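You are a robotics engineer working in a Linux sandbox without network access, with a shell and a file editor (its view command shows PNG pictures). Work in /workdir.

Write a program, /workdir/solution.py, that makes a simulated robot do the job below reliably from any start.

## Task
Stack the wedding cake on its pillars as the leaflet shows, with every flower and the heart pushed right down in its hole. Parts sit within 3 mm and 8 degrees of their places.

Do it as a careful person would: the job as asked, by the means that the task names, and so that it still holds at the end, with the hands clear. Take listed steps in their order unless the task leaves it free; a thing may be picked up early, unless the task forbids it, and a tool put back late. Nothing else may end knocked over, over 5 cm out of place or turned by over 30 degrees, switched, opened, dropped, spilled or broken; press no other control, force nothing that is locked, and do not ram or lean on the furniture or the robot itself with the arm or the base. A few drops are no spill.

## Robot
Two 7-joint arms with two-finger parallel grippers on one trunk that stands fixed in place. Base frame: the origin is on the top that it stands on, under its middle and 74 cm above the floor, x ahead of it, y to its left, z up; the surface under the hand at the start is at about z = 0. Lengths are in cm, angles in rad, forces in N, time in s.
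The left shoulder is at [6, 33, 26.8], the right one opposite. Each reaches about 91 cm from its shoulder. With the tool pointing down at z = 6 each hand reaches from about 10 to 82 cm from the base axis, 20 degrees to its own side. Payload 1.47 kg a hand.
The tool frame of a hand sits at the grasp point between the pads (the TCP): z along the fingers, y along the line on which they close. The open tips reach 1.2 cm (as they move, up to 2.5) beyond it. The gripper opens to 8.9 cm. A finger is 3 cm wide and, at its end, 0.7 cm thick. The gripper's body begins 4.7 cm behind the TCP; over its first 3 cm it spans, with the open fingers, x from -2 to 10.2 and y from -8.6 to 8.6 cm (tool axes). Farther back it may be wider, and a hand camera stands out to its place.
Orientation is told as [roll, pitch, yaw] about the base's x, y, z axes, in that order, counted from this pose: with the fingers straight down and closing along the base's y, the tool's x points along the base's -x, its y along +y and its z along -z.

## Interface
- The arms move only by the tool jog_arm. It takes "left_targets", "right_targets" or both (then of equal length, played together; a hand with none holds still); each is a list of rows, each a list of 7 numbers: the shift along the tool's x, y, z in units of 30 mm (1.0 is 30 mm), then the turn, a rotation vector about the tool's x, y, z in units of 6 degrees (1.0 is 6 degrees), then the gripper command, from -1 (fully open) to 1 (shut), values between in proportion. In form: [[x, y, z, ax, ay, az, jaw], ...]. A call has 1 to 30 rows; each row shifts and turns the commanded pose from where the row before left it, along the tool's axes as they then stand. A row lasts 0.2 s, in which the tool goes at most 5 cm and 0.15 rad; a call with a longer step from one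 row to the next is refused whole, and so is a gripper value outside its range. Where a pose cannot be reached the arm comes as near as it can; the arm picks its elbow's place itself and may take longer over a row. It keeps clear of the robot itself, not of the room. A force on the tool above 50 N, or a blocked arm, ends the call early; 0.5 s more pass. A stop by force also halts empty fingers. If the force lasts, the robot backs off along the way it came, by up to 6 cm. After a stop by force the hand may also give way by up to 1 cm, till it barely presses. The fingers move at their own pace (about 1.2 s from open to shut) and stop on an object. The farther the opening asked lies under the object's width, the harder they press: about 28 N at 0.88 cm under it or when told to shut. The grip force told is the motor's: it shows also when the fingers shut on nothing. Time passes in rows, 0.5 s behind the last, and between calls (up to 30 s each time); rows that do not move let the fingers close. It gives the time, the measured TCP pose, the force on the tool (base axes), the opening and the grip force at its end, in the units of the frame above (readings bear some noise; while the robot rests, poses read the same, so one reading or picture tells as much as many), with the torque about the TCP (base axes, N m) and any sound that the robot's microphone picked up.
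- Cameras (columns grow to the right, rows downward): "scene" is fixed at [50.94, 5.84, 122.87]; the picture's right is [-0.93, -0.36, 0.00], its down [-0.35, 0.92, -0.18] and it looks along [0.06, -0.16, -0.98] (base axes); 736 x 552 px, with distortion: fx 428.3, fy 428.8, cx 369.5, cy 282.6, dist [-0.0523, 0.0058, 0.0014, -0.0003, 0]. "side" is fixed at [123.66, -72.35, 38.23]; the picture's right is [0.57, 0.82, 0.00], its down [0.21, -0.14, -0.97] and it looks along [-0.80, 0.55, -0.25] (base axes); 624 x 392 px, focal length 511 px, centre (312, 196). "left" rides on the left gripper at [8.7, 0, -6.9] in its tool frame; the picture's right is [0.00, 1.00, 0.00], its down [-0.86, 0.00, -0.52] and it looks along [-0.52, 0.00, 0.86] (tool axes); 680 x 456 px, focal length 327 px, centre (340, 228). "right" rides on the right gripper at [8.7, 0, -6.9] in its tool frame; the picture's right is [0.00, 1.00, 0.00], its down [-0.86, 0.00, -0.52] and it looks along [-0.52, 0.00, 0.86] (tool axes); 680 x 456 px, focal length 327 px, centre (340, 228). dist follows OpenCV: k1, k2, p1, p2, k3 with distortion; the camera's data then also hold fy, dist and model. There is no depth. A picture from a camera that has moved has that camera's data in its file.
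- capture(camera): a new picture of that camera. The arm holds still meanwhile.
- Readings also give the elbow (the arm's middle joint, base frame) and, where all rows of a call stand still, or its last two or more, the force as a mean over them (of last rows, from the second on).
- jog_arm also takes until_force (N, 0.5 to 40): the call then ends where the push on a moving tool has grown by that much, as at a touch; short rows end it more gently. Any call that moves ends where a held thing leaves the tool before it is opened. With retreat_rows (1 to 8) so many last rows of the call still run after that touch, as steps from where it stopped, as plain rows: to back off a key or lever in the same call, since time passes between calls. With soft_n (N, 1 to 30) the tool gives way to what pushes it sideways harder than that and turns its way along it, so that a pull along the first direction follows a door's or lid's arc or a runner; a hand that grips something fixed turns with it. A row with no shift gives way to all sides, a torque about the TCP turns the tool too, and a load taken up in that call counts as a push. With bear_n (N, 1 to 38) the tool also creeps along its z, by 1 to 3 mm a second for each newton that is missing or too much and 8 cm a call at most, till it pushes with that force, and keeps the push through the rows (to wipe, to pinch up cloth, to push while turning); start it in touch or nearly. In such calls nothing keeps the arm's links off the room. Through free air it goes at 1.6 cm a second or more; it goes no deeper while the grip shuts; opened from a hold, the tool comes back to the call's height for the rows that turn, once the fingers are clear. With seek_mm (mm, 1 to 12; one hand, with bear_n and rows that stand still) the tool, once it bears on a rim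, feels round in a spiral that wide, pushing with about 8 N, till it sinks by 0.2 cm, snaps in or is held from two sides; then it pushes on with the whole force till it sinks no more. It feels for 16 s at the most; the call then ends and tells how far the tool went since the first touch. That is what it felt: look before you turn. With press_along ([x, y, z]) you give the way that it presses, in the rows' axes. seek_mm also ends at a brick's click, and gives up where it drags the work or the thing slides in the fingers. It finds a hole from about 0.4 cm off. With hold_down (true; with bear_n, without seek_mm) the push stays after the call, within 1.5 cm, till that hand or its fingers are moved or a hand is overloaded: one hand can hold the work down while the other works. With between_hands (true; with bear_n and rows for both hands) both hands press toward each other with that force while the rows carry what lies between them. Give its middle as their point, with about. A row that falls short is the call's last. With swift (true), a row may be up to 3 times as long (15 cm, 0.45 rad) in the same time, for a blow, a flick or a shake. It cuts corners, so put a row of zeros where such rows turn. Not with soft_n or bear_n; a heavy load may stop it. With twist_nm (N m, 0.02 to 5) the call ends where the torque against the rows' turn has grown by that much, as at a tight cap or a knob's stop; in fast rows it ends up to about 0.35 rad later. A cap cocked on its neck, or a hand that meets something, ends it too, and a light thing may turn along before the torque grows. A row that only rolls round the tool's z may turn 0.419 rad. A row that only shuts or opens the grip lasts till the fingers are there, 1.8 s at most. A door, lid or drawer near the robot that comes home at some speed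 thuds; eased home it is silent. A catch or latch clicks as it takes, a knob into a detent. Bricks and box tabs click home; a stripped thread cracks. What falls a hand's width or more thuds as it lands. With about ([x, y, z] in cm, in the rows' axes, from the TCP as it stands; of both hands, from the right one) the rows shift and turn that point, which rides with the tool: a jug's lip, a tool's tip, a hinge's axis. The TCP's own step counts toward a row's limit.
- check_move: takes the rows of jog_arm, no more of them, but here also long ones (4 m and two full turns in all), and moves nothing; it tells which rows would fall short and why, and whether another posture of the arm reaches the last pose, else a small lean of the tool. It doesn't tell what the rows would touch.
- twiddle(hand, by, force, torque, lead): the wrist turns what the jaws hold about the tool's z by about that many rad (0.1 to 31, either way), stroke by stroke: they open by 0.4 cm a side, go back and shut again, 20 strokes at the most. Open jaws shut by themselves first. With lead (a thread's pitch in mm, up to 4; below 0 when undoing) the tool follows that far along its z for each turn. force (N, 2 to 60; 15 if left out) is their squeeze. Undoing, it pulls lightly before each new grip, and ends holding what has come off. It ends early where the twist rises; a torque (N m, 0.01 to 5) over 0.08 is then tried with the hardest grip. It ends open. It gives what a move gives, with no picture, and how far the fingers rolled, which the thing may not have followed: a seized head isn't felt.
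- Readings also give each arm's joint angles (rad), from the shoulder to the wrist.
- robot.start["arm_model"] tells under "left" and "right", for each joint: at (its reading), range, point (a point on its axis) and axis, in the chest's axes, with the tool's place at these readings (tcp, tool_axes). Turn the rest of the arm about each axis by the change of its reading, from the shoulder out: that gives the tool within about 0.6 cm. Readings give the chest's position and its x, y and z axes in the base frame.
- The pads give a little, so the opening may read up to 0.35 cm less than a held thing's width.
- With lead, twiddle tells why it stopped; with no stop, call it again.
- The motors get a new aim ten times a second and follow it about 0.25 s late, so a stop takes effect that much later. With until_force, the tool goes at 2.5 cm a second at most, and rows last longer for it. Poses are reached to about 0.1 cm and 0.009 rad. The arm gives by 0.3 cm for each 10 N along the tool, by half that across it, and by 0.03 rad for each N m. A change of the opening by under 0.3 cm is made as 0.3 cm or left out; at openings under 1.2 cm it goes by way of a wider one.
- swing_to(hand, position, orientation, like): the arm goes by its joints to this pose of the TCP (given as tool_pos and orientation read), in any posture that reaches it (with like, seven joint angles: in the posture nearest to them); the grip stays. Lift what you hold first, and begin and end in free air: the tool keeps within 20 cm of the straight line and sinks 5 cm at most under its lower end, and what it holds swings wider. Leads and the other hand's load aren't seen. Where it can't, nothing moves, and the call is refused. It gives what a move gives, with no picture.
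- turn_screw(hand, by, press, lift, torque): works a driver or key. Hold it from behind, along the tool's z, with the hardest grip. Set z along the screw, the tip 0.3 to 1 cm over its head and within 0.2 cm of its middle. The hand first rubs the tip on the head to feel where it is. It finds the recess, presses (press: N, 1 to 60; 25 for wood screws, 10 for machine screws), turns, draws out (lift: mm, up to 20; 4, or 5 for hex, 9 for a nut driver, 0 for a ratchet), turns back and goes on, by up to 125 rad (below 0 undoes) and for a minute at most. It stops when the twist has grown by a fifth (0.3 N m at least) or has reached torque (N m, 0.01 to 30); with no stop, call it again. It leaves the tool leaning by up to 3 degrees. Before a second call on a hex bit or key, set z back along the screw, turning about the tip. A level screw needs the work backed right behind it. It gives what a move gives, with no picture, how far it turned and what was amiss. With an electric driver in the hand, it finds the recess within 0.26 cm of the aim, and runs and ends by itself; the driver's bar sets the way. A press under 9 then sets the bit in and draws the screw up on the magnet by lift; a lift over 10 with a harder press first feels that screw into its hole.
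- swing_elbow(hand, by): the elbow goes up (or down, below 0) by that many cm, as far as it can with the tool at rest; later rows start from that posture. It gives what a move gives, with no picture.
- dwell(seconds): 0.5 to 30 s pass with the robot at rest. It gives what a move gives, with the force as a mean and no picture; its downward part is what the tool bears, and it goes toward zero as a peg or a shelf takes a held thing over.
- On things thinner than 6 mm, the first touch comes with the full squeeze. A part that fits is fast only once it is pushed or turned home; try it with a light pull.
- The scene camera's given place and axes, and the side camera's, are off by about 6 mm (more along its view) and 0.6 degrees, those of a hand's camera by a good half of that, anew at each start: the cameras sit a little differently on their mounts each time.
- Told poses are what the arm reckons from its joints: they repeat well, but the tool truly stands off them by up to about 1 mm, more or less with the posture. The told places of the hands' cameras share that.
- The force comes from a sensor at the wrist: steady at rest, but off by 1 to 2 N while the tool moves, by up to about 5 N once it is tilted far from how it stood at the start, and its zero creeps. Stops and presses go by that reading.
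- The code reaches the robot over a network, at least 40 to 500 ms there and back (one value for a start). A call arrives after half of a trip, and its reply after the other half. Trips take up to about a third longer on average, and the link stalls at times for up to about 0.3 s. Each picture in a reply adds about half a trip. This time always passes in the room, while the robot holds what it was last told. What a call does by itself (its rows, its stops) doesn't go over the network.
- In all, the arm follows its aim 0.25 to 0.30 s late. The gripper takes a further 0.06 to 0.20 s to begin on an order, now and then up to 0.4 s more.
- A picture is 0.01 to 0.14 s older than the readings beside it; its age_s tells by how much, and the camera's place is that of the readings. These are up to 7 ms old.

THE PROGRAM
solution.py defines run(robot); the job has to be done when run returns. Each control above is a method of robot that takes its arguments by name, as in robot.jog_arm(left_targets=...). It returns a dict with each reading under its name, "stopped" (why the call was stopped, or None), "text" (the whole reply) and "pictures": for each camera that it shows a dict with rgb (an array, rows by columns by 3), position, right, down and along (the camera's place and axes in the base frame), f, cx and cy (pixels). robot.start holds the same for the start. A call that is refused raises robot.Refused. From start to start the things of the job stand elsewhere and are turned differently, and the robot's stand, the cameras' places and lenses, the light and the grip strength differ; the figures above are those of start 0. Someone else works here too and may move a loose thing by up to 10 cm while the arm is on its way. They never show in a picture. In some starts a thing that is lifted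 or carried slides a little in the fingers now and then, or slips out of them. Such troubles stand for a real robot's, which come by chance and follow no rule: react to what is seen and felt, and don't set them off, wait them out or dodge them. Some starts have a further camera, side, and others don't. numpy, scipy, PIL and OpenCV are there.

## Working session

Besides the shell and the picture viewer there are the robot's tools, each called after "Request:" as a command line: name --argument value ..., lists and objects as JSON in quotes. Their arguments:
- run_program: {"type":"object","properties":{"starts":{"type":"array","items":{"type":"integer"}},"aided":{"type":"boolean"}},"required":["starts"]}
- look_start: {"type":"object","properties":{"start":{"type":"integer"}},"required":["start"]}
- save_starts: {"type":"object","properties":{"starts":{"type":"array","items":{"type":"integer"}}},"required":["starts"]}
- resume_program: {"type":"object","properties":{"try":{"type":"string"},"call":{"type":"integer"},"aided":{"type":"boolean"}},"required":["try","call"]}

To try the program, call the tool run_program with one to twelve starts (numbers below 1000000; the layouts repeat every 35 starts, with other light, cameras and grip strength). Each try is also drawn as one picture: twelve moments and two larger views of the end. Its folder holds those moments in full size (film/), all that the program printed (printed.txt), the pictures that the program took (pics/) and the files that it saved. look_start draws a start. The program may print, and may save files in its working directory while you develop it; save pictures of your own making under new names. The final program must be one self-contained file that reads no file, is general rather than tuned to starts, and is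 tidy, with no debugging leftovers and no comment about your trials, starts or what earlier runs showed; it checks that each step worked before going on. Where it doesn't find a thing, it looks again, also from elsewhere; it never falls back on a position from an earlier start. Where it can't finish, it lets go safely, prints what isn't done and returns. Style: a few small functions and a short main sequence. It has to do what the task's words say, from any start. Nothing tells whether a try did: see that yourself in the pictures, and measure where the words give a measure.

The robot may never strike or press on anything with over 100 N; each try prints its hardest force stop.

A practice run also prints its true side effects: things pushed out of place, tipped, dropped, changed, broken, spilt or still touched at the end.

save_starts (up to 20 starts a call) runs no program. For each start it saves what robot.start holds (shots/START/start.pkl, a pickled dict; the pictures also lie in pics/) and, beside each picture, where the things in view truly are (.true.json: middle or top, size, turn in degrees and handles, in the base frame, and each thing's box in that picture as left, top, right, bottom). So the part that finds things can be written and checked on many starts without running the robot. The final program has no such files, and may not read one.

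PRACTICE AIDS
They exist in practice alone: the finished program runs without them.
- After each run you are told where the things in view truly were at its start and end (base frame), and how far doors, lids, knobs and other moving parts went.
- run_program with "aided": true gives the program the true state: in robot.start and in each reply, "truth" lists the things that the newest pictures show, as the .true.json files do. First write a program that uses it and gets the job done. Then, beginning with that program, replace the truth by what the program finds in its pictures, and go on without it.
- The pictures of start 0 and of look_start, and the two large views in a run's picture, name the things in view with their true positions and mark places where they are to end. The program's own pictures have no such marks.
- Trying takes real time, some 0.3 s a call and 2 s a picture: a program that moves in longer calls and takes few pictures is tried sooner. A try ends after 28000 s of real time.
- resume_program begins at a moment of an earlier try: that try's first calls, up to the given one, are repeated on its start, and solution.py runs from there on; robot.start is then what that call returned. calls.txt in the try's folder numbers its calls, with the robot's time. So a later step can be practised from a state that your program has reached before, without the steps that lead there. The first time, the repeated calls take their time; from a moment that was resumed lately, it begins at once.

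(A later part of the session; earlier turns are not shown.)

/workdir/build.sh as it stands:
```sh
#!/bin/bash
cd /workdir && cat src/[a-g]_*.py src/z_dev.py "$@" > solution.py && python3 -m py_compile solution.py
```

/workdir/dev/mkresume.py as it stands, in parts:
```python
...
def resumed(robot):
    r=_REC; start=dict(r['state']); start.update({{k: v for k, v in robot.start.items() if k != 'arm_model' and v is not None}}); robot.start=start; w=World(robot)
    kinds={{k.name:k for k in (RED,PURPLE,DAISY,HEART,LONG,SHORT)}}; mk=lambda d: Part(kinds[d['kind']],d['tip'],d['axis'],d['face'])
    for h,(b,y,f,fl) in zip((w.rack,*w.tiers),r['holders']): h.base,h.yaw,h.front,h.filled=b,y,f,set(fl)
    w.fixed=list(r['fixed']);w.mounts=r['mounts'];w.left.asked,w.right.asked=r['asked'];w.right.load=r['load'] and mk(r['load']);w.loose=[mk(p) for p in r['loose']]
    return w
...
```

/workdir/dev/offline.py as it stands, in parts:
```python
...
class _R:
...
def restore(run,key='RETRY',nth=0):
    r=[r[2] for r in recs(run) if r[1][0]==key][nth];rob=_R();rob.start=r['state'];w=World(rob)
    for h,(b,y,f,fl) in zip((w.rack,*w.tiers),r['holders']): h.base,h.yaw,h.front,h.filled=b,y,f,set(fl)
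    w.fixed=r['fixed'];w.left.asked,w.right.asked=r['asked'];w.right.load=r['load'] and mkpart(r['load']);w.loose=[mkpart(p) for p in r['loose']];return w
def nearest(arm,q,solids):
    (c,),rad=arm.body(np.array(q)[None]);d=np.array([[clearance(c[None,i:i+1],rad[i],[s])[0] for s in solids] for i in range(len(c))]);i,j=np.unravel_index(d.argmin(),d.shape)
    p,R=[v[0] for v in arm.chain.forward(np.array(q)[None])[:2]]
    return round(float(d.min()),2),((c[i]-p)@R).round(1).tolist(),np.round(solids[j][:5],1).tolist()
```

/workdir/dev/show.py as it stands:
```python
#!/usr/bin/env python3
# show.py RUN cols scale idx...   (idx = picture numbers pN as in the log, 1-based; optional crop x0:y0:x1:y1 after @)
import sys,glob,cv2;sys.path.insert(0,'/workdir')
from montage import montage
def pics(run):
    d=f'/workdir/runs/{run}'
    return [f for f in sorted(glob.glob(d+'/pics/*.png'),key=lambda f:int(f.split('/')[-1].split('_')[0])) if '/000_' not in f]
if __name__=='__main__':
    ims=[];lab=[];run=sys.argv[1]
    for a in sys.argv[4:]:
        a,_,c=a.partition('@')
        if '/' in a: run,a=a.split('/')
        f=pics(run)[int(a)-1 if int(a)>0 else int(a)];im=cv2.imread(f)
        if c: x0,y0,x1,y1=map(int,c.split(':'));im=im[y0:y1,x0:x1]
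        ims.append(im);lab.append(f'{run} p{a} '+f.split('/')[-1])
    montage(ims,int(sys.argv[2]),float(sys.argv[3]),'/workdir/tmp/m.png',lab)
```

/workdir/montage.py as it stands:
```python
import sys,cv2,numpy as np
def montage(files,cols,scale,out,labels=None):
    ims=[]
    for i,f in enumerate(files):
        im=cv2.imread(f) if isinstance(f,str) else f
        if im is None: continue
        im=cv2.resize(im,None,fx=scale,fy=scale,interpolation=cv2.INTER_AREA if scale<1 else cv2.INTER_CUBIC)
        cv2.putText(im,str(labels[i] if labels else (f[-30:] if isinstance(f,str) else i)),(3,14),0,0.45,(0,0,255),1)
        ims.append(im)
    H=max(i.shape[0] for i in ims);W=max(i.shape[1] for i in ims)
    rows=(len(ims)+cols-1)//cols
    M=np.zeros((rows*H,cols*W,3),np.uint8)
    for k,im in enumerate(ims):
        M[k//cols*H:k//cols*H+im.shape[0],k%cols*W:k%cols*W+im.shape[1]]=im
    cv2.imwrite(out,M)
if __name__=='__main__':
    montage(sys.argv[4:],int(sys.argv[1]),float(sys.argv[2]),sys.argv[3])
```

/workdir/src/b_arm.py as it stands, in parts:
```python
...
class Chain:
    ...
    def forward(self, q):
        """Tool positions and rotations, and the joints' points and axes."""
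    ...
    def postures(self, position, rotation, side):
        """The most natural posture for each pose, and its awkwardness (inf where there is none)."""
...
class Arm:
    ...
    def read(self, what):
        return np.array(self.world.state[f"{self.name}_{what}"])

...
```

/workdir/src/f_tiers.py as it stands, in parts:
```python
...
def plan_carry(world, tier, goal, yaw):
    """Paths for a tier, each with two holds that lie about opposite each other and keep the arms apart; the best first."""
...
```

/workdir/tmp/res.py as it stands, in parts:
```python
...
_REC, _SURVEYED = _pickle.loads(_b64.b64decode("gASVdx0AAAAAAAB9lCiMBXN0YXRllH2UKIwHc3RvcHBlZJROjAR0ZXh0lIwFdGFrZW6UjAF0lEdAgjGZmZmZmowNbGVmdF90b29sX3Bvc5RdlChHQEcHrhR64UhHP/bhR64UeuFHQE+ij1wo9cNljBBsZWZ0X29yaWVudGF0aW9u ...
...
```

View /workdir/tmp/m.png

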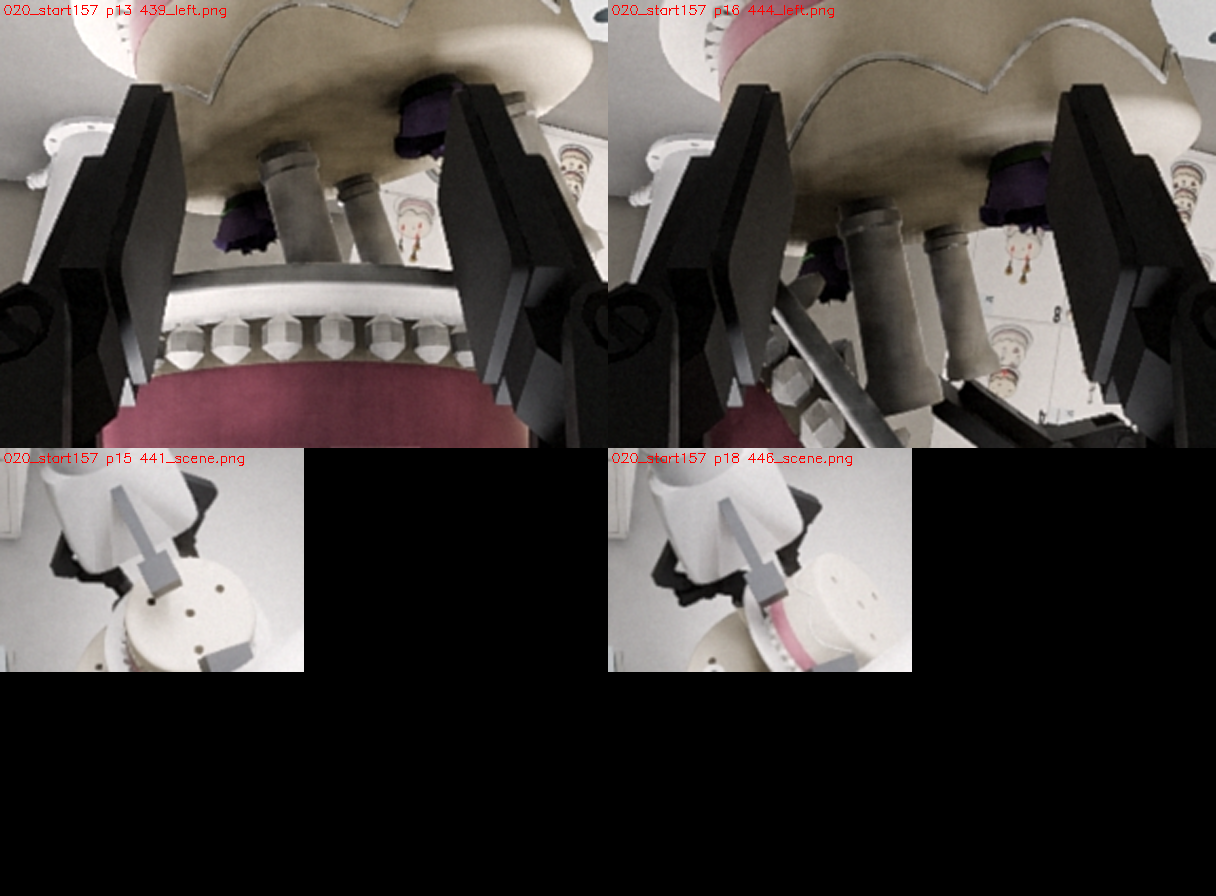

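```bash
cd /workdir && cat > tmp/q15.py <<'E'
exec(open('/workdir/dev/offline.py').read())
rob=_R();rob.start={};w=resumed(rob);b,m,t=w.tiers
t.base, t.yaw = _SURVEYED[3][:2]; w.fixed.pop()
for k in ('right_finger_gap','left_finger_gap'): w.state[k]=5.0
path,g=next(plan_carry(w,t,np.array([*m.base[:2],26.2]),m.yaw))
print(g[w.right].postures[[1,4,7,11,15,19,20,23]].round(2)); print(g[w.left].postures[[1,4,7,11,15,19]].round(2))
w=restore('019_start50','survey',0);b,m,t=w.tiers;b.filled=set(range(6))
for k in ('right_finger_gap','left_finger_gap'): w.state[k]=5.0
path,g=next(plan_carry(w,m,np.array([*b.base[:2],14.35]),b.yaw));h=g[w.right];print(h.side,h.cost)
for q in h.postures[[1,7,11,15,19,20,22,23]]: print(q.round(2),nearest(w.right,q,[w.fixed[1]])[0],nearest(w.right,q,w.fixed[12:])[0],w.right.chain.forward(q[None])[2][0,2].round())
E
python3 tmp/q15.py; python3 dev/show.py 019_start50 1 1 40
```

```text
[[ 1.35  0.45  0.04  2.23  0.33  0.06  0.14]
 [ 1.45  0.24 -0.11  2.18  0.22  0.33  0.24]
 [ 1.49  0.03 -0.16  1.98  0.09  0.73  0.36]
 [ 1.38 -0.24 -0.3   2.25  0.15  0.76  0.02]
 [ 1.28 -0.42 -0.51  2.34  0.11  0.89 -0.31]
 [ 1.21 -0.43 -0.79  2.25  0.08  1.05 -0.68]
 [ 1.22 -0.41 -0.82  2.3   0.1   0.98 -0.71]
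 [ 1.18 -0.5  -0.73  2.12  0.05  1.24 -0.61]]
[[-0.24 -0.15 -0.01  2.82  0.29  0.78  0.39]
 [-0.26 -0.48 -0.    2.74  0.21  1.18  0.5 ]
 [-0.26 -0.62 -0.02  2.4   0.18  1.65  0.58]
 [-0.17 -0.42  0.21  2.27  0.37  1.51  0.88]
 [-0.1  -0.12  0.41  2.    0.39  1.36  1.19]
 [ 0.04  0.28  0.52  1.59  0.22  1.3   1.53]]
170.0 0.8276266737237522
[ 1.64  0.29 -0.02  2.27 -0.52  0.72  2.21] 24.92 27.69 [  5. -24.  55.]
[ 1.63  0.03  0.01  2.2  -0.4   1.04  2.03] 19.89 25.37 [  6. -32.  56.]
[ 1.53 -0.47 -0.18  2.72 -0.56  0.77  1.39] 9.62 19.68 [  5. -46.  53.]
[ 1.38 -0.84 -0.72  2.88 -0.76  0.72  0.42] 1.2 9.48 [  2. -55.  46.]
[ 1.57 -0.93 -1.26  2.53 -0.77  0.9  -0.53] 2.78 7.85 [  6. -56.  44.]
[ 1.6  -0.91 -1.34  2.56 -0.81  0.83 -0.53] 3.5 6.72 [  7. -56.  45.]
[ 1.51 -0.96 -1.19  2.52 -0.73  0.98 -0.56] 1.4 8.63 [  5. -57.  44.]
[ 1.5  -0.98 -1.08  2.44 -0.65  1.09 -0.56] 1.01 10.91 [  4. -57.  43.]
```

```bash
cd /workdir && ./build.sh && wc -l src/*.py solution.py && cat src/f_tiers.py
```

```text
   176 src/a_kit.py
   302 src/b_arm.py
   311 src/c_see.py
   116 src/d_world.py
   318 src/e_parts.py
   190 src/f_tiers.py
    43 src/g_run.py
    60 src/z_dev.py
  1516 solution.py
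  3032 total
# ---------------------------------------------------------------- tiers

CRADLE_GAP = 5.0
HAND_RISE = 9           # how far above the plate the hands begin and end
SQUEEZE = -0.5          # how far inside its rim the fingers aim while they carry it
WIDE, WIDER = 0.5, 0.9  # how far outside its rim their tips come down and go up

Hold = namedtuple("Hold", "cost side offset rotation hook postures")


def cradle(plate, tilt, lean):
    """A hand at the +x side of a plate, its slanted fingers under the rim: pose from the plate's middle, and how far the tips hook under."""
    rotation, balls = turn(X, lean) @ tool(180 * (tilt > 0), tilt), hand_balls(CRADLE_GAP)
    rest = tip_reach(CRADLE_GAP) - 1.7 - abs(lean) / 50
    edges = np.array([[-1.55 * np.sign(tilt), side * CRADLE_GAP / 2, rest] for side in (-1, 1)]) @ rotation.T
    edges += np.outer((edges[:, 2].mean() - edges[:, 2]) / rotation[2, 2], rotation[:, 2])
    chord = edges[1] - edges[0]
    outward = unit(np.cross(chord, UP)) * np.sign(chord[1])
    position, square = outward * np.sqrt(plate ** 2 - chord @ chord / 4) - edges.mean(0), turn(UP, -bearing(outward))
    centres = position + balls[:, :3] @ rotation.T
    return square @ position, square @ rotation, (plate + balls[:, 3] - norm(centres[:, :2]))[centres[:, 2] < 0].max()


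def hand_poses(hold, station, out, rise=0):
    """The poses of one or many holds, with the tier at a station (x, y, z, turn) and the fingers `out` from its rim."""
    spin, outward = turn(UP, station[3]), np.asarray(out + hold.hook * (out > 0))[..., None] * heading(hold.side)
    return station[:3] + rise * UP + (hold.offset + outward) @ spin.T, spin @ hold.rotation


def carry_path(start, goal, spin):
    """The stations of a tier on its way up, across and down."""
    high = max(start[2], goal[2]) + 2.5
    corners = np.array([[*start, 0], [*start[:2], high, 0], [*goal[:2], high, spin], [*goal, spin]])
    return np.concatenate([np.linspace(a, b, count, endpoint=False) for a, b, count in zip(corners, corners[1:], (5, 12, 1))] + [corners[3:]])


def holds(world, arm, tier, path):
    """The holds by which this hand can carry a tier along a path."""
    options = []
    for tilt, lean in product((-14, -20, -26, 16, 20, 25), (-12, 0, 12)):
        offset, rotation, hook = cradle(tier.plate, tilt, lean)
        options += [(abs(lean) / 30 + abs(abs(tilt) - 22) / 20, side, turn(UP, side) @ offset, turn(UP, side) @ rotation, hook, 0)
                    for side in np.arange(-10, 135, 5.0) + 180 * (arm is world.right)]
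    every, solids = Hold(*map(np.array, zip(*options))), world.solids(without=tier) + [world.other(arm).pedestal]
    room = np.min([hand_room(*hand_poses(every, path[k], out), CRADLE_GAP, solids)
                   for k, out in ((0, 0), (0, 0.7 * WIDE), (1, 0), (-1, 0), (-1, WIDER))], 0)
    if room.max() <= 0.2:
        return []
    roomy, room = Hold(*(column[room > 0.2] for column in every)), room[room > 0.2]
    q, awkward = arm.chain.postures(*hand_poses(roomy, path[0], WIDE), arm.side)
    entry, able = arm.chain.inverse(*hand_poses(roomy, path[0], WIDE, HAND_RISE), q, 10)
    postures = [entry, q]
    for station, out, rise in [(station, 0, 0) for station in path] + [(path[-1], WIDER, HAND_RISE * share) for share in (0, 0.5, 1)]:
        q, reached = arm.chain.inverse(*hand_poses(roomy, station, out, rise), q, 5)
        able &= reached & (np.abs(q - postures[-1]).max(1) < 0.7)
        postures.append(q)
    postures = np.stack(postures, 1)
    strain = np.max([postures[..., 3] - 2.9, 0.9 - postures[..., 3], np.abs(postures[..., 4]) - 2.8], (0, 2)).clip(0)
    costs = np.where(able, roomy.cost + 1.5 * (2 - room).clip(0) + awkward / 2 + 6 * strain, np.inf)
    return [Hold(*row) for row in zip(*roomy._replace(cost=costs, postures=postures)) if np.isfinite(row[0])]


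def plan_carry(world, tier, goal, yaw):
    """Paths for a tier, each with two holds that lie about opposite each other and keep the arms apart; the best first."""
    plans, given, least = [], [], wrap(yaw - tier.yaw, 120)
    for spin in (least, least - 120 * np.sign(least)):
        path = carry_path(tier.base, goal, spin)
        plans += [(a.cost + b.cost + abs(b.side - a.side - 180) / 10 + abs(spin) / 60, path, a, b)
                  for a, b in product(holds(world, world.left, tier, path), holds(world, world.right, tier, path)) if abs(b.side - a.side - 180) <= 15]
    for _, path, left, right in sorted(plans, key=lambda plan: plan[0]):
        postures = np.stack([left.postures[::4], right.postures[::4]], 1)
        if all(np.abs(postures - other).max() > 0.25 for other in given) and \
                all(clearance(*world.right.body(q[None]), world.left.solids(other)) > 0 for other, q in postures):
            given.append(postures)
            yield path, {world.left: left, world.right: right}


class Cradle:
    """Both hands, moved as one about the middle of a tier."""

    def __init__(self, world, grips):
        self.world, self.grips = world, grips
        self.aims = {arm: arm.pose for arm in grips}

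    def rows(self, stations, out, step):
        """Both hands' rows through the stations, and the poses where they end."""
        rows, poses = {arm: [] for arm in self.grips}, self.aims
        for station in stations:
            goals = {arm: hand_poses(hold, station, out) for arm, hold in self.grips.items()}
            count = max(len(rows_between(poses[arm], goals[arm], arm.jaw, step)) for arm in rows)
            for arm in rows:
                rows[arm] += rows_between(poses[arm], goals[arm], arm.jaw, step, count)
            poses = goals
        return {f"{arm.name}_targets": rows[arm] for arm in rows}, poses

    def in_reach(self, path):
        rows, _ = self.rows([*path, path[-1] + [0, 0, HAND_RISE, 0]], WIDE, 30)
        text = self.world.robot.check_move(**rows)["text"]
        log("  check", text[:300], say="fall short" in text)
        return "fall short" not in text

    def move(self, stations, out, step=1.5, **guard):
        """Goes through the stations; tells whether it was stopped."""
        rows, self.aims = self.rows(stations, out, step)
        for first in range(0, len(rows["left_targets"]), 30):
            if self.world.call("jog_arm", **{hand: rows[hand][first:first + 30] for hand in rows}, **guard)["stopped"]:
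                self.aims = {arm: arm.pose for arm in self.grips}
                log("  cradle stopped", self.world.state["stopped"], [arm.read("contact_force") for arm in self.grips], say=True)
                return True
        return False

    def weight(self):
        self.world.call("dwell", seconds=0.5)
        log("  forces", [arm.read("contact_force") for arm in self.grips])
        return -sum(arm.read("contact_force")[2] for arm in self.grips)

    def release(self, station):
        """Draws the fingers outward at the height that they have, then goes up."""
        left = self.world.left
        self.move([np.array([*station[:2], left.pose[0][2] - self.grips[left].offset[2], station[3]])], WIDER, 0.3)
        self.move([station + [0, 0, HAND_RISE, 0]], WIDER + 0.5)


def reach_for(world, tier, below):
    """Brings both hands over the rim of a tier; gives its path and the hands."""
    goal = np.array([*below.base[:2], below.part(len(below.slots) - 1).along(0)[2]])
    for arm in (world.left, world.right):
        arm.fingers(CRADLE_GAP)
    for path, grips in islice(plan_carry(world, tier, goal, below.yaw), 6):
        for order in (1, -1):
            with suppress(Trouble):
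                for arm, hold in list(grips.items())[::order]:
                    arm.travel(*hand_poses(hold, path[0], WIDE, HAND_RISE), hold.postures[0])
                hands = Cradle(world, grips)
                log("carry", tier.name, tier.base.round(2), "spin", path[-1, 3].round(), [(h.side, h.cost.round(1), np.degrees(np.arcsin(h.rotation[2, :2])).round().tolist(), h.hook.round(2)) for h in grips.values()])
                if hands.in_reach(path):
                    return path, hands
                break
            log("  other order", say=True)
            clear_hands(world)
    raise Trouble(f"there is no way to hold the {tier.name}")


def carry(hands, path):
    """Takes a tier along its path, or leaves it where it is if the hands get no hold; tells whether it went along."""
    lifted = False
    if not hands.move(path[:1], WIDE, until_force=4):
        empty = hands.weight()
        hands.move(path[:1], SQUEEZE, 0.3)
        hands.move([path[0] + [0, 0, 1.5, 0]], SQUEEZE, 0.4)
        lifted = hands.weight() > empty + 0.7
        if lifted:
            hands.move(path[1:-1], SQUEEZE)
            hands.weight()  # DEV
            hands.move([path[-1] + [0, 0, 0.5, 0]], SQUEEZE, 0.3)  # DEV
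            hands.weight()  # DEV
        hands.move([path[-1 if lifted else 0] - [0, 0, 0.2, 0]], SQUEEZE, 0.3)
        hands.weight()  # DEV
    hands.release(path[-1 if lifted else 0])
    return lifted


def holes_show(world, tier):
    """Whether the hands' cameras see the bare tier where it was found."""
    views = [world.capture("left"), world.capture("right")]
    seen = [any(view.shows(tier.hole(slot)) and view.darkness(tier.hole(slot), kind.hole, 0.4)[1].max() > 0.25 for view in views)
            for slot, (kind, _, _) in enumerate(tier.slots)]
    return np.mean(seen) >= 0.5


def stack(world, tier, below):
    """Moves a tier from its stand onto the pillars of the one below, and sets it anew till it is seen to sit there."""
    stand = solid(tier.base, 0, STAND_TOP, 0.8 * tier.radius)
    for attempt in range(4):
        path, hands = reach_for(world, tier, below)
        moved = (attempt > 0 or holes_show(world, tier)) and carry(hands, path)
        if moved:
            world.fixed.append(stand)
            tier.base, tier.yaw = path[-1, :3], tier.yaw + path[-1, 3]
        world.right.park()
        remeasure(world, tier, world.left)
        tier.seated = norm(tier.base - path[-1, :3]) < 0.3 and abs(wrap(tier.yaw - below.yaw, 120)) < 3.5
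        log("  placed", moved, (tier.base - path[-1, :3]).round(2), round(wrap(tier.yaw - below.yaw, 120), 1), say=not tier.seated)
        if tier.seated:
            return
        if tier.base[2] == STAND_TOP:
            remeasure(world, below, world.right)
    raise Trouble(f"the {tier.name} cannot be set on its pillars")
```

```bash
cd /workdir && cat src/a_kit.py src/b_arm.py
```

```text
"""Builds the pillared wedding cake that the leaflet shows. Lengths are in cm, angles in degrees."""
from collections import namedtuple
from contextlib import suppress
from dataclasses import dataclass, field, replace
from functools import cache, cached_property
from itertools import combinations, islice, permutations, product

import cv2
import numpy as np
from scipy.ndimage import map_coordinates
from scipy.optimize import least_squares
from scipy.spatial import Delaunay, cKDTree
from scipy.spatial.transform import Rotation

X, Y, UP = np.eye(3)


class Trouble(Exception):
    """A step could not be done."""


class Slip(Trouble):
    """The held part has left the hand."""


# ---------------------------------------------------------------- the kit

@dataclass(frozen=True)
class Kind:
    """A sort of part that goes into a hole, tip first."""
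    name: str
    colour: str
    length: float
    width: float    # where it is gripped
    head: float     # from its top to the middle of its head or cap
    bite: float     # how far the finger tips reach past that middle
    shank: float    # radius of its stem or shaft
    tip: float      # radius of the tapered end
    hole: float     # radius of its hole
    sink: float     # how deep it goes into a tier
    racked: float   # height of its tip in the rack


RED = Kind("large rose", "red", 4.7, 3.4, 0.85, 0.9, 0.33, 0.1, 0.35, 2.4, 1.2)
PURPLE = Kind("small rose", "purple", 4.3, 2.8, 0.65, 0.9, 0.33, 0.1, 0.35, 2.4, 1.2)
DAISY = Kind("daisy", "yellow", 4.0, 2.4, 0.45, 0.85, 0.33, 0.1, 0.35, 2.4, 1.2)
HEART = Kind("heart", "gold", 9.3, 0.65, 1.7, 1.5, 0.33, 0.1, 0.35, 2.4, 1.2)
LONG = Kind("long pillar", "white", 13.1, 2.25, 0.2, 2.7, 0.88, 0.45, 0.945, 7.45, 0.8)
SHORT = Kind("short pillar", "white", 11.5, 1.95, 0.2, 2.7, 0.72, 0.36, 0.78, 6.55, 0.8)
FLOWERS = (RED, PURPLE, DAISY)

RACK_TOP = 3.6
RACK_HALF = (11.8, 11.2)
RACK_SLOTS = [(kind, x, y) for y, row in ((8.4, (SHORT, LONG, LONG, LONG)), (2.8, (SHORT, RED, RED, RED)),
                                          (-2.8, (SHORT, PURPLE, PURPLE, PURPLE)), (-8.4, (HEART, DAISY, DAISY, DAISY)))
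              for x, kind in zip((9, 3, -3, -9), row)]
STAND_TOP = 4.0


def turn(axis, degrees):
    return Rotation.from_rotvec(np.multiply.outer(np.radians(degrees), axis)).as_matrix()


def heading(degrees):
    return turn(UP, degrees) @ X


def bearing(vector):
    return np.degrees(np.arctan2(vector[..., 1], vector[..., 0]))


def wrap(degrees, period=360):
    return (degrees + period / 2) % period - period / 2


def unit(vector):
    return vector / norm(vector)[..., None]


def norm(vector):
    return np.linalg.norm(vector, axis=-1)


def grid(*values):
    """Every combination of the values, as one array for each."""
    return [mesh.ravel().astype(float) for mesh in np.meshgrid(*values, indexing="ij")]


def ring(kind, radius, first):
    return [(kind, *radius * heading(first + 120 * k)[:2]) for k in range(3)]


def solid(at, low, high, radius=0.0, half=(0, 0), yaw=0.0):
    """An upright box with rounded corners; without `half` it is a cylinder."""
    return [at[0], at[1], low, high, radius, *half, np.radians(yaw)]


@dataclass(eq=False)
class Holder:
    """A tier or the rack: a thing with holes for parts in its top."""
    name: str
    slots: list         # kind, x, y in its own frame
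    height: float       # from its underside to its top
    radius: float = 0.0
    plate: float = 0.0  # radius of its plate
    base: np.ndarray = None
    yaw: float = 0.0
    front: float = 0.0  # the heart's direction in its own frame
    filled: set = field(default_factory=set)
    seated: bool = False    # seen to sit on its pillars

    def hole(self, slot):
        return self.base + turn(UP, self.yaw) @ [*self.slots[slot][1:], self.height]

    def slots_for(self, kind):
        return [slot for slot, (wanted, _, _) in enumerate(self.slots) if wanted is kind]

    def part(self, slot):
        """The part of this slot as it stands when it is right down."""
        kind = self.slots[slot][0]
        depth = kind.sink if self.plate else self.height - kind.racked
        return Part(kind, self.hole(slot) - depth * UP, -UP, heading(self.yaw + self.front + 90))

    def body(self):
        low = self.base[2]
        if self.plate:
            return [solid(self.base, low, low + self.height, self.radius), solid(self.base, low, low + 1, self.plate)]
        return [solid(self.base, 0, self.height, 0, RACK_HALF, self.yaw), solid(self.base, 0, 0.6, 0.7, RACK_HALF, self.yaw)]

    def solids(self):
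        return self.body() + [piece for slot in self.filled for piece in self.part(slot).solids()]


@dataclass(eq=False)
class Part:
    """A part's pose, in the base frame or, while it is held, in the tool's."""
    kind: Kind
    tip: np.ndarray
    axis: np.ndarray            # from its top to its tip
    face: np.ndarray = None     # across the heart's faces

    def along(self, from_top):
        return self.tip - np.multiply.outer(self.kind.length - np.asarray(from_top), self.axis)

    @property
    def head(self):
        return self.along(self.kind.head)

    def moved(self, shift, rotation):
        return Part(self.kind, shift + rotation @ self.tip, rotation @ self.axis, rotation @ self.face)

    def balls(self):
        kind = self.kind
        shank = self.along(np.linspace(2, kind.length - kind.shank, 6))
        return np.r_[np.c_[shank, np.full(6, kind.shank)], [[*self.head, 2.3 if kind is HEART else kind.width / 2]]]

    def solids(self):
        kind, top = self.kind, self.along(0)
        if abs(self.axis[2]) < 0.7:
            rise = max(kind.width / 2, 0.5)
            return [solid((top + self.tip) / 2, self.head[2] - rise, self.head[2] + rise,
                          2.4 if kind is HEART else rise, (kind.length / 2 - rise, 0), bearing(self.axis))]
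        low, high = sorted((top[2], self.tip[2]))
        if kind is HEART:
            return [solid(top, low, high, 0.6, (0, 1.9), bearing(self.face))]
        return [solid(top, low, high, kind.width / 2)]


def new_kit():
    rack = Holder("rack", RACK_SLOTS, RACK_TOP, filled=set(range(len(RACK_SLOTS))))
    tiers = [Holder("bottom tier", ring(RED, 7.47, -90) + ring(LONG, 5.98, 90), 8.7, 10.0, 12.5),
             Holder("middle tier", ring(PURPLE, 5.16, -90) + ring(SHORT, 4.27, 90), 6.9, 7.5, 9.3),
             Holder("top tier", ring(DAISY, 3.08, -90) + [(HEART, 0, 0)], 6.2, 5.0, 6.8)]
    return rack, tiers


# ---------------------------------------------------------------- arms

FULL_GAP = 8.87
TOOL_DOWN = np.diag([-1.0, 1.0, -1.0])
CAMERA_AT = np.array([8.7, 0.0, -6.9])
CAMERA_SLANT = 31.1
SLACK = 1.2                 # how much wider than a part the fingers open
APART = 3.5                 # the robot keeps its arms about this far from each other
EMPTIED = "left the tool"   # a stop that may also come after letting go


def tool(yaw, tilt=0.0):
    """Fingers down, camera looking toward `yaw`; a positive tilt leans the fingers that way too."""
    return turn(UP, yaw) @ turn(Y, -np.asarray(tilt)) @ TOOL_DOWN


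def tip_reach(gap):
    """How far the finger tips stand beyond the TCP."""
    return 5.5 * np.sqrt(1 - ((gap / 2 - 0.9) / 5.5) ** 2) - 3


def hand_balls(gap):
    """The hand as balls (x, y, z, radius) in the tool's frame."""
    tip, balls = tip_reach(gap), []
    for side in (-1, 1):
        for back, out, radius, span in ((0.2, 0.2, 0.2, 1.3), (0.2, 0.5, 0.2, 1.3), (1.1, 0.4, 0.4, 1.1), (2.2, 0.7, 0.7, 0.8),
                                        (3.4, 1.0, 0.9, 0.7), (4.8, 1.7, 1.2, 0.5), (6.4, 2.2, 1.4, 0.5), (8.4, 2.4, 1.7, 0.4)):
            balls += [(x, side * (gap / 2 + out), tip - back, radius) for x in (-span, 0, span)]
        balls += [(0, side, -6.7, 2), (0, side * 3.2, -6.7, 2), (0, side * 2, -11, 3.5), (-4, side, -10.3, 2.1),
                  (-4, side, -13, 2.1), (7.9, side * 0.8, -8.2, 1.3), (9.4, side * 0.8, -7.4, 1.3)]
    return np.array(balls + [(5, 0, -10.5, 1.2), (0, 0, -15, 4.2), (0, 0, -20, 4.8), (0, 0, -25, 5.2)])


def lowest(rotations, balls):
    """How far below the TCP the balls reach, for each rotation of the tool."""
    return (balls[:, 3] - rotations[..., 2, :] @ balls[:, :3].T).max(-1)


def clearance(centres, radii, solids):
    """The least distance between the balls of each pose and the solids."""
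    x, y, low, high, radius, half_x, half_y, yaw = np.array(solids, np.float32).T
    centres = centres.astype(np.float32)[..., None]
    dx, dy, z = centres[..., 0, :] - x, centres[..., 1, :] - y, centres[..., 2, :]
    u = np.abs(dx * np.cos(yaw) + dy * np.sin(yaw)) - half_x
    v = np.abs(dy * np.cos(yaw) - dx * np.sin(yaw)) - half_y
    side = np.hypot(u.clip(0), v.clip(0)) + np.maximum(u, v).clip(None, 0) - radius
    level = np.maximum(low - z, z - high)
    distance = np.hypot(side.clip(0), level.clip(0)) + np.maximum(side, level).clip(None, 0)
    return (distance.min(-1) - radii).min(-1)


def hand_room(positions, rotations, gap, solids):
    balls = hand_balls(gap)
    return clearance(positions[:, None] + balls[:, :3] @ rotations.swapaxes(1, 2), balls[:, 3], solids)


def rows_between(start, goal, jaw, step, count=None):
    """The rows of jog_arm for a straight move."""
    (p0, r0), (p1, r1) = start, goal
    spin = Rotation.from_matrix(r0.T @ r1).as_rotvec(degrees=True)
    count = count or int(max(norm(p1 - p0) / step, norm(spin) / (2 * step))) + 1
    frames = [r0 @ Rotation.from_rotvec(spin * k / count, degrees=True).as_matrix() for k in range(count)]
    return [[*map(float, frame.T @ (p1 - p0) / count / 3), *map(float, spin / count / 6), jaw] for frame in frames]


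class Chain:
    """An arm's kinematics, for many postures at once."""

    def __init__(self, start, name):
        model, axes = start["arm_model"][name], np.array(start["chest axes"])
        self.zero = np.array(model["at"])
        self.points = np.array(model["point"]) @ axes + start["chest position"]
        self.axes = unit(np.array(model["axis"]) @ axes)
        self.tcp = np.array(model["tcp"]) @ axes + start["chest position"]
        self.frame = Rotation.from_matrix((np.array(model["tool_axes"]) @ axes).T).as_matrix()
        self.low, self.high = np.array(model["range"]).T + np.array([[0.05], [-0.05]])
        self.high[0] = 1.7      # the shoulder stays off the table's back panel
        self.low[3] = 0.3       # the elbow stays a little bent
        self.low[6], self.high[6] = -2.7, 2.7

    def forward(self, q):
        """Tool positions and rotations, and the joints' points and axes."""
        rotation, shift, points, axes = np.tile(np.eye(3), (len(q), 1, 1)), np.zeros((len(q), 3)), [], []
        for point, axis, angle in zip(self.points, self.axes, (q - self.zero).T):
            points.append(rotation @ point + shift)
            axes.append(rotation @ axis)
            rotation = rotation @ turn(axis, np.degrees(angle))
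            shift = points[-1] - rotation @ point
        return rotation @ self.tcp + shift, rotation @ self.frame, np.stack(points, 1), np.stack(axes, 1)

    def inverse(self, position, rotation, q, steps=30, elbow_up=0.0):
        """Postures near q for these poses, and whether each gets there."""
        for step in range(steps + 1):
            at, frame, points, axes = self.forward(q)
            error = np.c_[(position - at) / 30, Rotation.from_matrix(rotation @ frame.swapaxes(1, 2)).as_rotvec()]
            if step == steps:
                return q, norm(error) < 0.004
            jacobian = np.concatenate([np.cross(axes, at[:, None] - points) / 30, axes], 2)
            undo = jacobian @ np.linalg.inv(jacobian.swapaxes(1, 2) @ jacobian + 5e-4 * np.eye(6))
            wish = -q * [0, 0, 1, 0, 0.1, 0, 0] * elbow_up * (step < steps - 8)
            change = wish + np.einsum("nij,nj->ni", undo, error - np.einsum("nij,ni->nj", jacobian, wish))
            q = np.clip(q + change / np.maximum(1, np.abs(change).max(1) / 0.4)[:, None], self.low, self.high)

    def postures(self, position, rotation, side):
        """The most natural posture for each pose, and its awkwardness (inf where there is none)."""
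        swivel = side * np.radians(bearing(position - 24 * rotation[:, :, 2] - self.points[0]))
        seeds = np.array([[[q1, 0.1, 0, 1.6, q5, 1.2, q7] for q1 in swivel]
                          for q5, q7 in ((0, 0), (0, 2), (0, -2), (1.5, 0), (-1.5, 0))])
        count = len(seeds)
        q, reached = self.inverse(np.tile(position, (count, 1)), np.tile(rotation, (count, 1, 1)), seeds.reshape(-1, 7), 36, 0.5)
        cost = np.abs(q[:, 2]) + 0.2 * np.abs(q[:, 4]) + (np.abs(q[:, 6]) - 1.8).clip(0) + (np.abs(q[:, 3] - 1.75) - 1.05).clip(0) * (1 + 4 * (q[:, 3] > 2))
        cost = np.where(reached, cost, np.inf).reshape(count, -1)
        return q.reshape(count, -1, 7)[cost.argmin(0), np.arange(len(position))], cost.min(0)


class Arm:
    """One arm: its readings, its moves, and the choice of poses that keep clear of things."""

    def __init__(self, world, name):
        self.world, self.name = world, name
        self.side = 1 if name == "right" else -1
        self.chain = Chain(world.robot.start, name)
        self.shoulder = self.chain.points[0]
        self.pedestal = solid(self.shoulder, 0, self.shoulder[2] + 5 + APART, 6.2 + APART)
        self.asked = FULL_GAP
        self.load = None
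        self.failed_grasps = []

    def read(self, what):
        return np.array(self.world.state[f"{self.name}_{what}"])

    @property
    def pose(self):
        return self.read("tool_pos"), Rotation.from_euler("xyz", self.read("orientation")).as_matrix() @ TOOL_DOWN

    @property
    def gap(self):
        return float(self.read("finger_gap"))

    @property
    def jaw(self):
        return float(np.clip(1 - 2 * self.asked / FULL_GAP, -1, 1))

    def facing(self, point):
        """The tool's yaw that leaves the wrist in the middle of its range at this point."""
        return bearing(self.shoulder - point)

    def body(self, q):
        """Centres and radii of the balls of hand, load and links in each posture."""
        position, rotation, points, _ = self.chain.forward(q)
        balls = np.r_[hand_balls(self.gap), self.load.balls()] if self.load else hand_balls(self.gap)
        links = np.concatenate([np.linspace(points[:, 3], points[:, 4], 5, axis=1), points[:, 2:3]], 1)
        return (np.concatenate([position[:, None] + balls[:, :3] @ rotation.swapaxes(1, 2), links], 1),
                np.r_[balls[:, 3], np.full(6, 6.0)])

    def solids(self, q=None):
        """The arm, as it stands or in a posture, as something for the other arm to keep clear of."""
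        (centres,), radii = self.body((self.read("joint angles") if q is None else q)[None])
        balls = [*zip(centres, radii), ((centres[-1] + self.shoulder) / 2, 7)]
        return [solid(at, at[2] - radius - APART, at[2] + radius + APART, radius + APART) for at, radius in balls if radius > 0.75]

    def obstacles(self, without=None):
        other = self.world.other(self)
        return self.world.solids(without) + other.solids() + [other.pedestal]

    def choose(self, positions, rotations, costs, back, gap, solids, least=0.1, wanted=1.2):
        """The best of these poses, each entered from `back` above it: its index and entry posture."""
        best, order = (np.inf,), np.argsort(costs)[:np.isfinite(costs).sum()]
        for batch in np.split(order, range(50, len(order), 100)):
            if not len(batch) or best[0] < costs[batch[0]] + 1:
                break
            room = np.min([hand_room(positions[batch] + rise * UP, rotations[batch], gap, solids) for rise in {0, back / 3, back}], 0)
            batch, room = batch[room > least], room[room > least]
            if len(batch):
                q, awkward = self.chain.postures(positions[batch], rotations[batch], self.side)
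                links = clearance(self.body(q)[0][:, -6:], 6.0, solids)
                q, reached = self.chain.inverse(positions[batch] + back * UP, rotations[batch], q, 10)
                total = np.where(reached & (links > 0), costs[batch] + awkward + 2 * (wanted - np.minimum(room, links)).clip(0), np.inf)
                best = min(best, (total.min(), batch[total.argmin()], q[total.argmin()]), key=lambda option: option[0])
        if np.isinf(best[0]):
            raise Trouble(f"the {self.name} hand has no room or reach there")
        return best[1:]

    def detours(self, start, goal):
        """Postures above and around the direct way."""
        seeds = np.repeat(np.linspace(start, goal, 3), 4, 0)
        position, rotation, _, _ = self.chain.forward(seeds)
        raised, _ = self.chain.inverse(position + np.outer(np.tile([5, 11, 19, 30], 3), UP), rotation, seeds, 12)
        high = [[q[0] + swivel, -0.5, 0, 1.7, 0, 1.5, q[6]] for q in (start, goal) for swivel in (0, -0.4)]
        aside = [q + [swivel, -0.15, 0, 0, 0, 0, 0] for q in (start, goal) for swivel in (-0.25, 0.25)]
        return np.clip([*raised, *high, *aside], self.chain.low, self.chain.high)

    def route(self, goal, refused):
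        """The shortest list of postures that leads to `goal` clear of everything and of those refused."""
        start, solids, shares = self.read("joint angles"), self.obstacles(), np.linspace(0, 1, 21)
        nodes = np.array([start, goal] + [q for q in self.detours(start, goal) if all(norm(q - other) > 0.25 for other in refused)])
        room = clearance(*self.body(nodes), solids)

        @cache
        def tightness(a, b):
            spare = clearance(*self.body(np.linspace(nodes[a], nodes[b], len(shares))), solids)
            wanted = np.minimum(2.5, np.minimum(room[a] + 8 * shares if a == 0 else 9, room[b] + 8 * (1 - shares) if b == 1 else 9))
            return 4 * (wanted - spare).max().clip(0) if spare.min() > min(room[a], room[b], 0.8) - 0.2 else np.inf

        def length(path):
            return sum(0.5 + norm(nodes[a] - nodes[b]) for a, b in zip(path, path[1:]))

        best = (np.inf,)
        for path in sorted(((0, *via, 1) for count in (0, 1, 2) for via in permutations(np.flatnonzero(room[2:] > 0.8) + 2, count)), key=length):
            if length(path) + tightness(*path[:2]) + tightness(*path[-2:]) * (len(path) > 2) < best[0]:
                best = min(best, (length(path) + sum(tightness(*leg) for leg in zip(path, path[1:])), path))
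        if np.isinf(best[0]):
            raise Trouble(f"the {self.name} hand finds no clear way")
        return nodes[list(best[1][1:])]

    def move(self, control, **arguments):
        """Makes one moving call; tells why it stopped, if it did."""
        stopped = self.world.call(control, **arguments)["stopped"] or ""
        if self.load and self.gap < max(self.asked, 0) + 0.2:
            part, self.load = self.load.moved(*self.pose), None
            raise Slip(f"a {part.kind.name} slipped out of the hand")
        return stopped

    def creep(self, q):
        """Follows the tool's path to a posture near by in guarded steps; tells whether it got there."""
        positions, rotations, _, _ = self.chain.forward(np.linspace(self.read("joint angles"), q, 4)[1:])
        log("CREEP", positions[-1].round(), say=True)
        return not any(self.jog(*pose, until_force=8) or norm(self.pose[0] - pose[0]) > 1 for pose in zip(positions, rotations))

    def swing(self, q, pose=None, splits=2):
        """Goes to a posture by the joints, in parts if the robot refuses the whole; tells whether it got there."""
        position, rotation = pose or [value[0] for value in self.chain.forward(q[None])[:2]]
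        orientation = Rotation.from_matrix(rotation @ TOOL_DOWN).as_euler("xyz")
        for _ in range(2):
            try:
                stopped = self.move("swing_to", hand=self.name, position=position.tolist(), orientation=orientation.tolist(), like=q.tolist())
            except self.world.robot.Refused:
                halfway = (q + self.read("joint angles")) / 2
                return self.swing(halfway, None, splits - 1) and self.swing(q, pose, splits - 1) if splits else self.creep(q)
            if EMPTIED not in stopped:
                break
        if stopped and norm(self.pose[0] - position) > 1:
            raise Trouble(f"the {self.name} arm was stopped on its way")
        return True

    def travel(self, position, rotation, q):
        """Goes to a pose round whatever is in the way."""
        refused = []
        while norm(self.pose[0] - position) > 0.3 or norm(q - self.read("joint angles")) > 0.1:
            *vias, goal = self.route(q, refused)
            blocked = next((via for via in vias if not self.swing(via)), None)
            if blocked is None and self.swing(goal, (position, rotation)):
                return
            refused.append(goal if blocked is None else blocked)
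            if len(refused) > 2:
                raise Trouble(f"the {self.name} arm cannot swing there")

    def jog(self, position, rotation=None, step=2.5, **guard):
        """Moves straight; tells whether it met something."""
        for _ in range(4):
            rows = rows_between(self.pose, (position, self.pose[1] if rotation is None else rotation), self.jaw, step)
            stopped = self.move("jog_arm", **{f"{self.name}_targets": rows[:30]}, **guard)
            if EMPTIED not in stopped and (stopped or len(rows) <= 30):
                break
        return bool(stopped)

    def rise(self, by):
        self.jog(self.pose[0] + by * UP)

    def fingers(self, gap):
        if abs(gap - self.asked) > 0.15:
            self.asked = gap
            while EMPTIED in self.move("jog_arm", **{f"{self.name}_targets": [[0.0] * 6 + [self.jaw]]}):
                pass

    def let_go(self, rise):
        self.load = None
        self.fingers(self.gap + SLACK)
        self.rise(rise)

    def aim_camera(self, at, distance, yaw, pitch):
        """Brings the hand's camera to look at a point, as nearly as it can from the way asked."""
        off_yaw, off_pitch, farther = grid(range(-90, 91, 15), (0, -12, 12, 25), (0, 6, 14))
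        rotations = tool(yaw + off_yaw, 90 - pitch - off_pitch - CAMERA_SLANT)
        sights = rotations @ turn(Y, -CAMERA_SLANT) @ UP
        positions = at - rotations @ CAMERA_AT - sights * (distance + farther)[:, None]
        solids = self.obstacles()
        hidden = clearance(at - sights[:, None] * np.arange(4, distance, 1.5)[:, None], 0.5, solids) < 0
        costs = np.abs(off_yaw) / 30 + np.abs(off_pitch) / 15 + farther / 8 + 2 * hidden
        best, q = self.choose(positions, rotations, costs, 0, self.gap, solids, 2, 3.5)
        self.travel(positions[best], rotations[best], q)

    def look(self, at, distance, twist=0, pitch=85):
        self.aim_camera(at, distance, self.facing(at) + twist, pitch)
        return self.world.capture(self.name)

    def park(self):
        """Goes up and out to its own side."""
        at, rotation = self.shoulder + [34, -self.side * 3, 12], tool(180)
        self.travel(at, rotation, self.chain.postures(at[None], rotation[None], self.side)[0][0])
```

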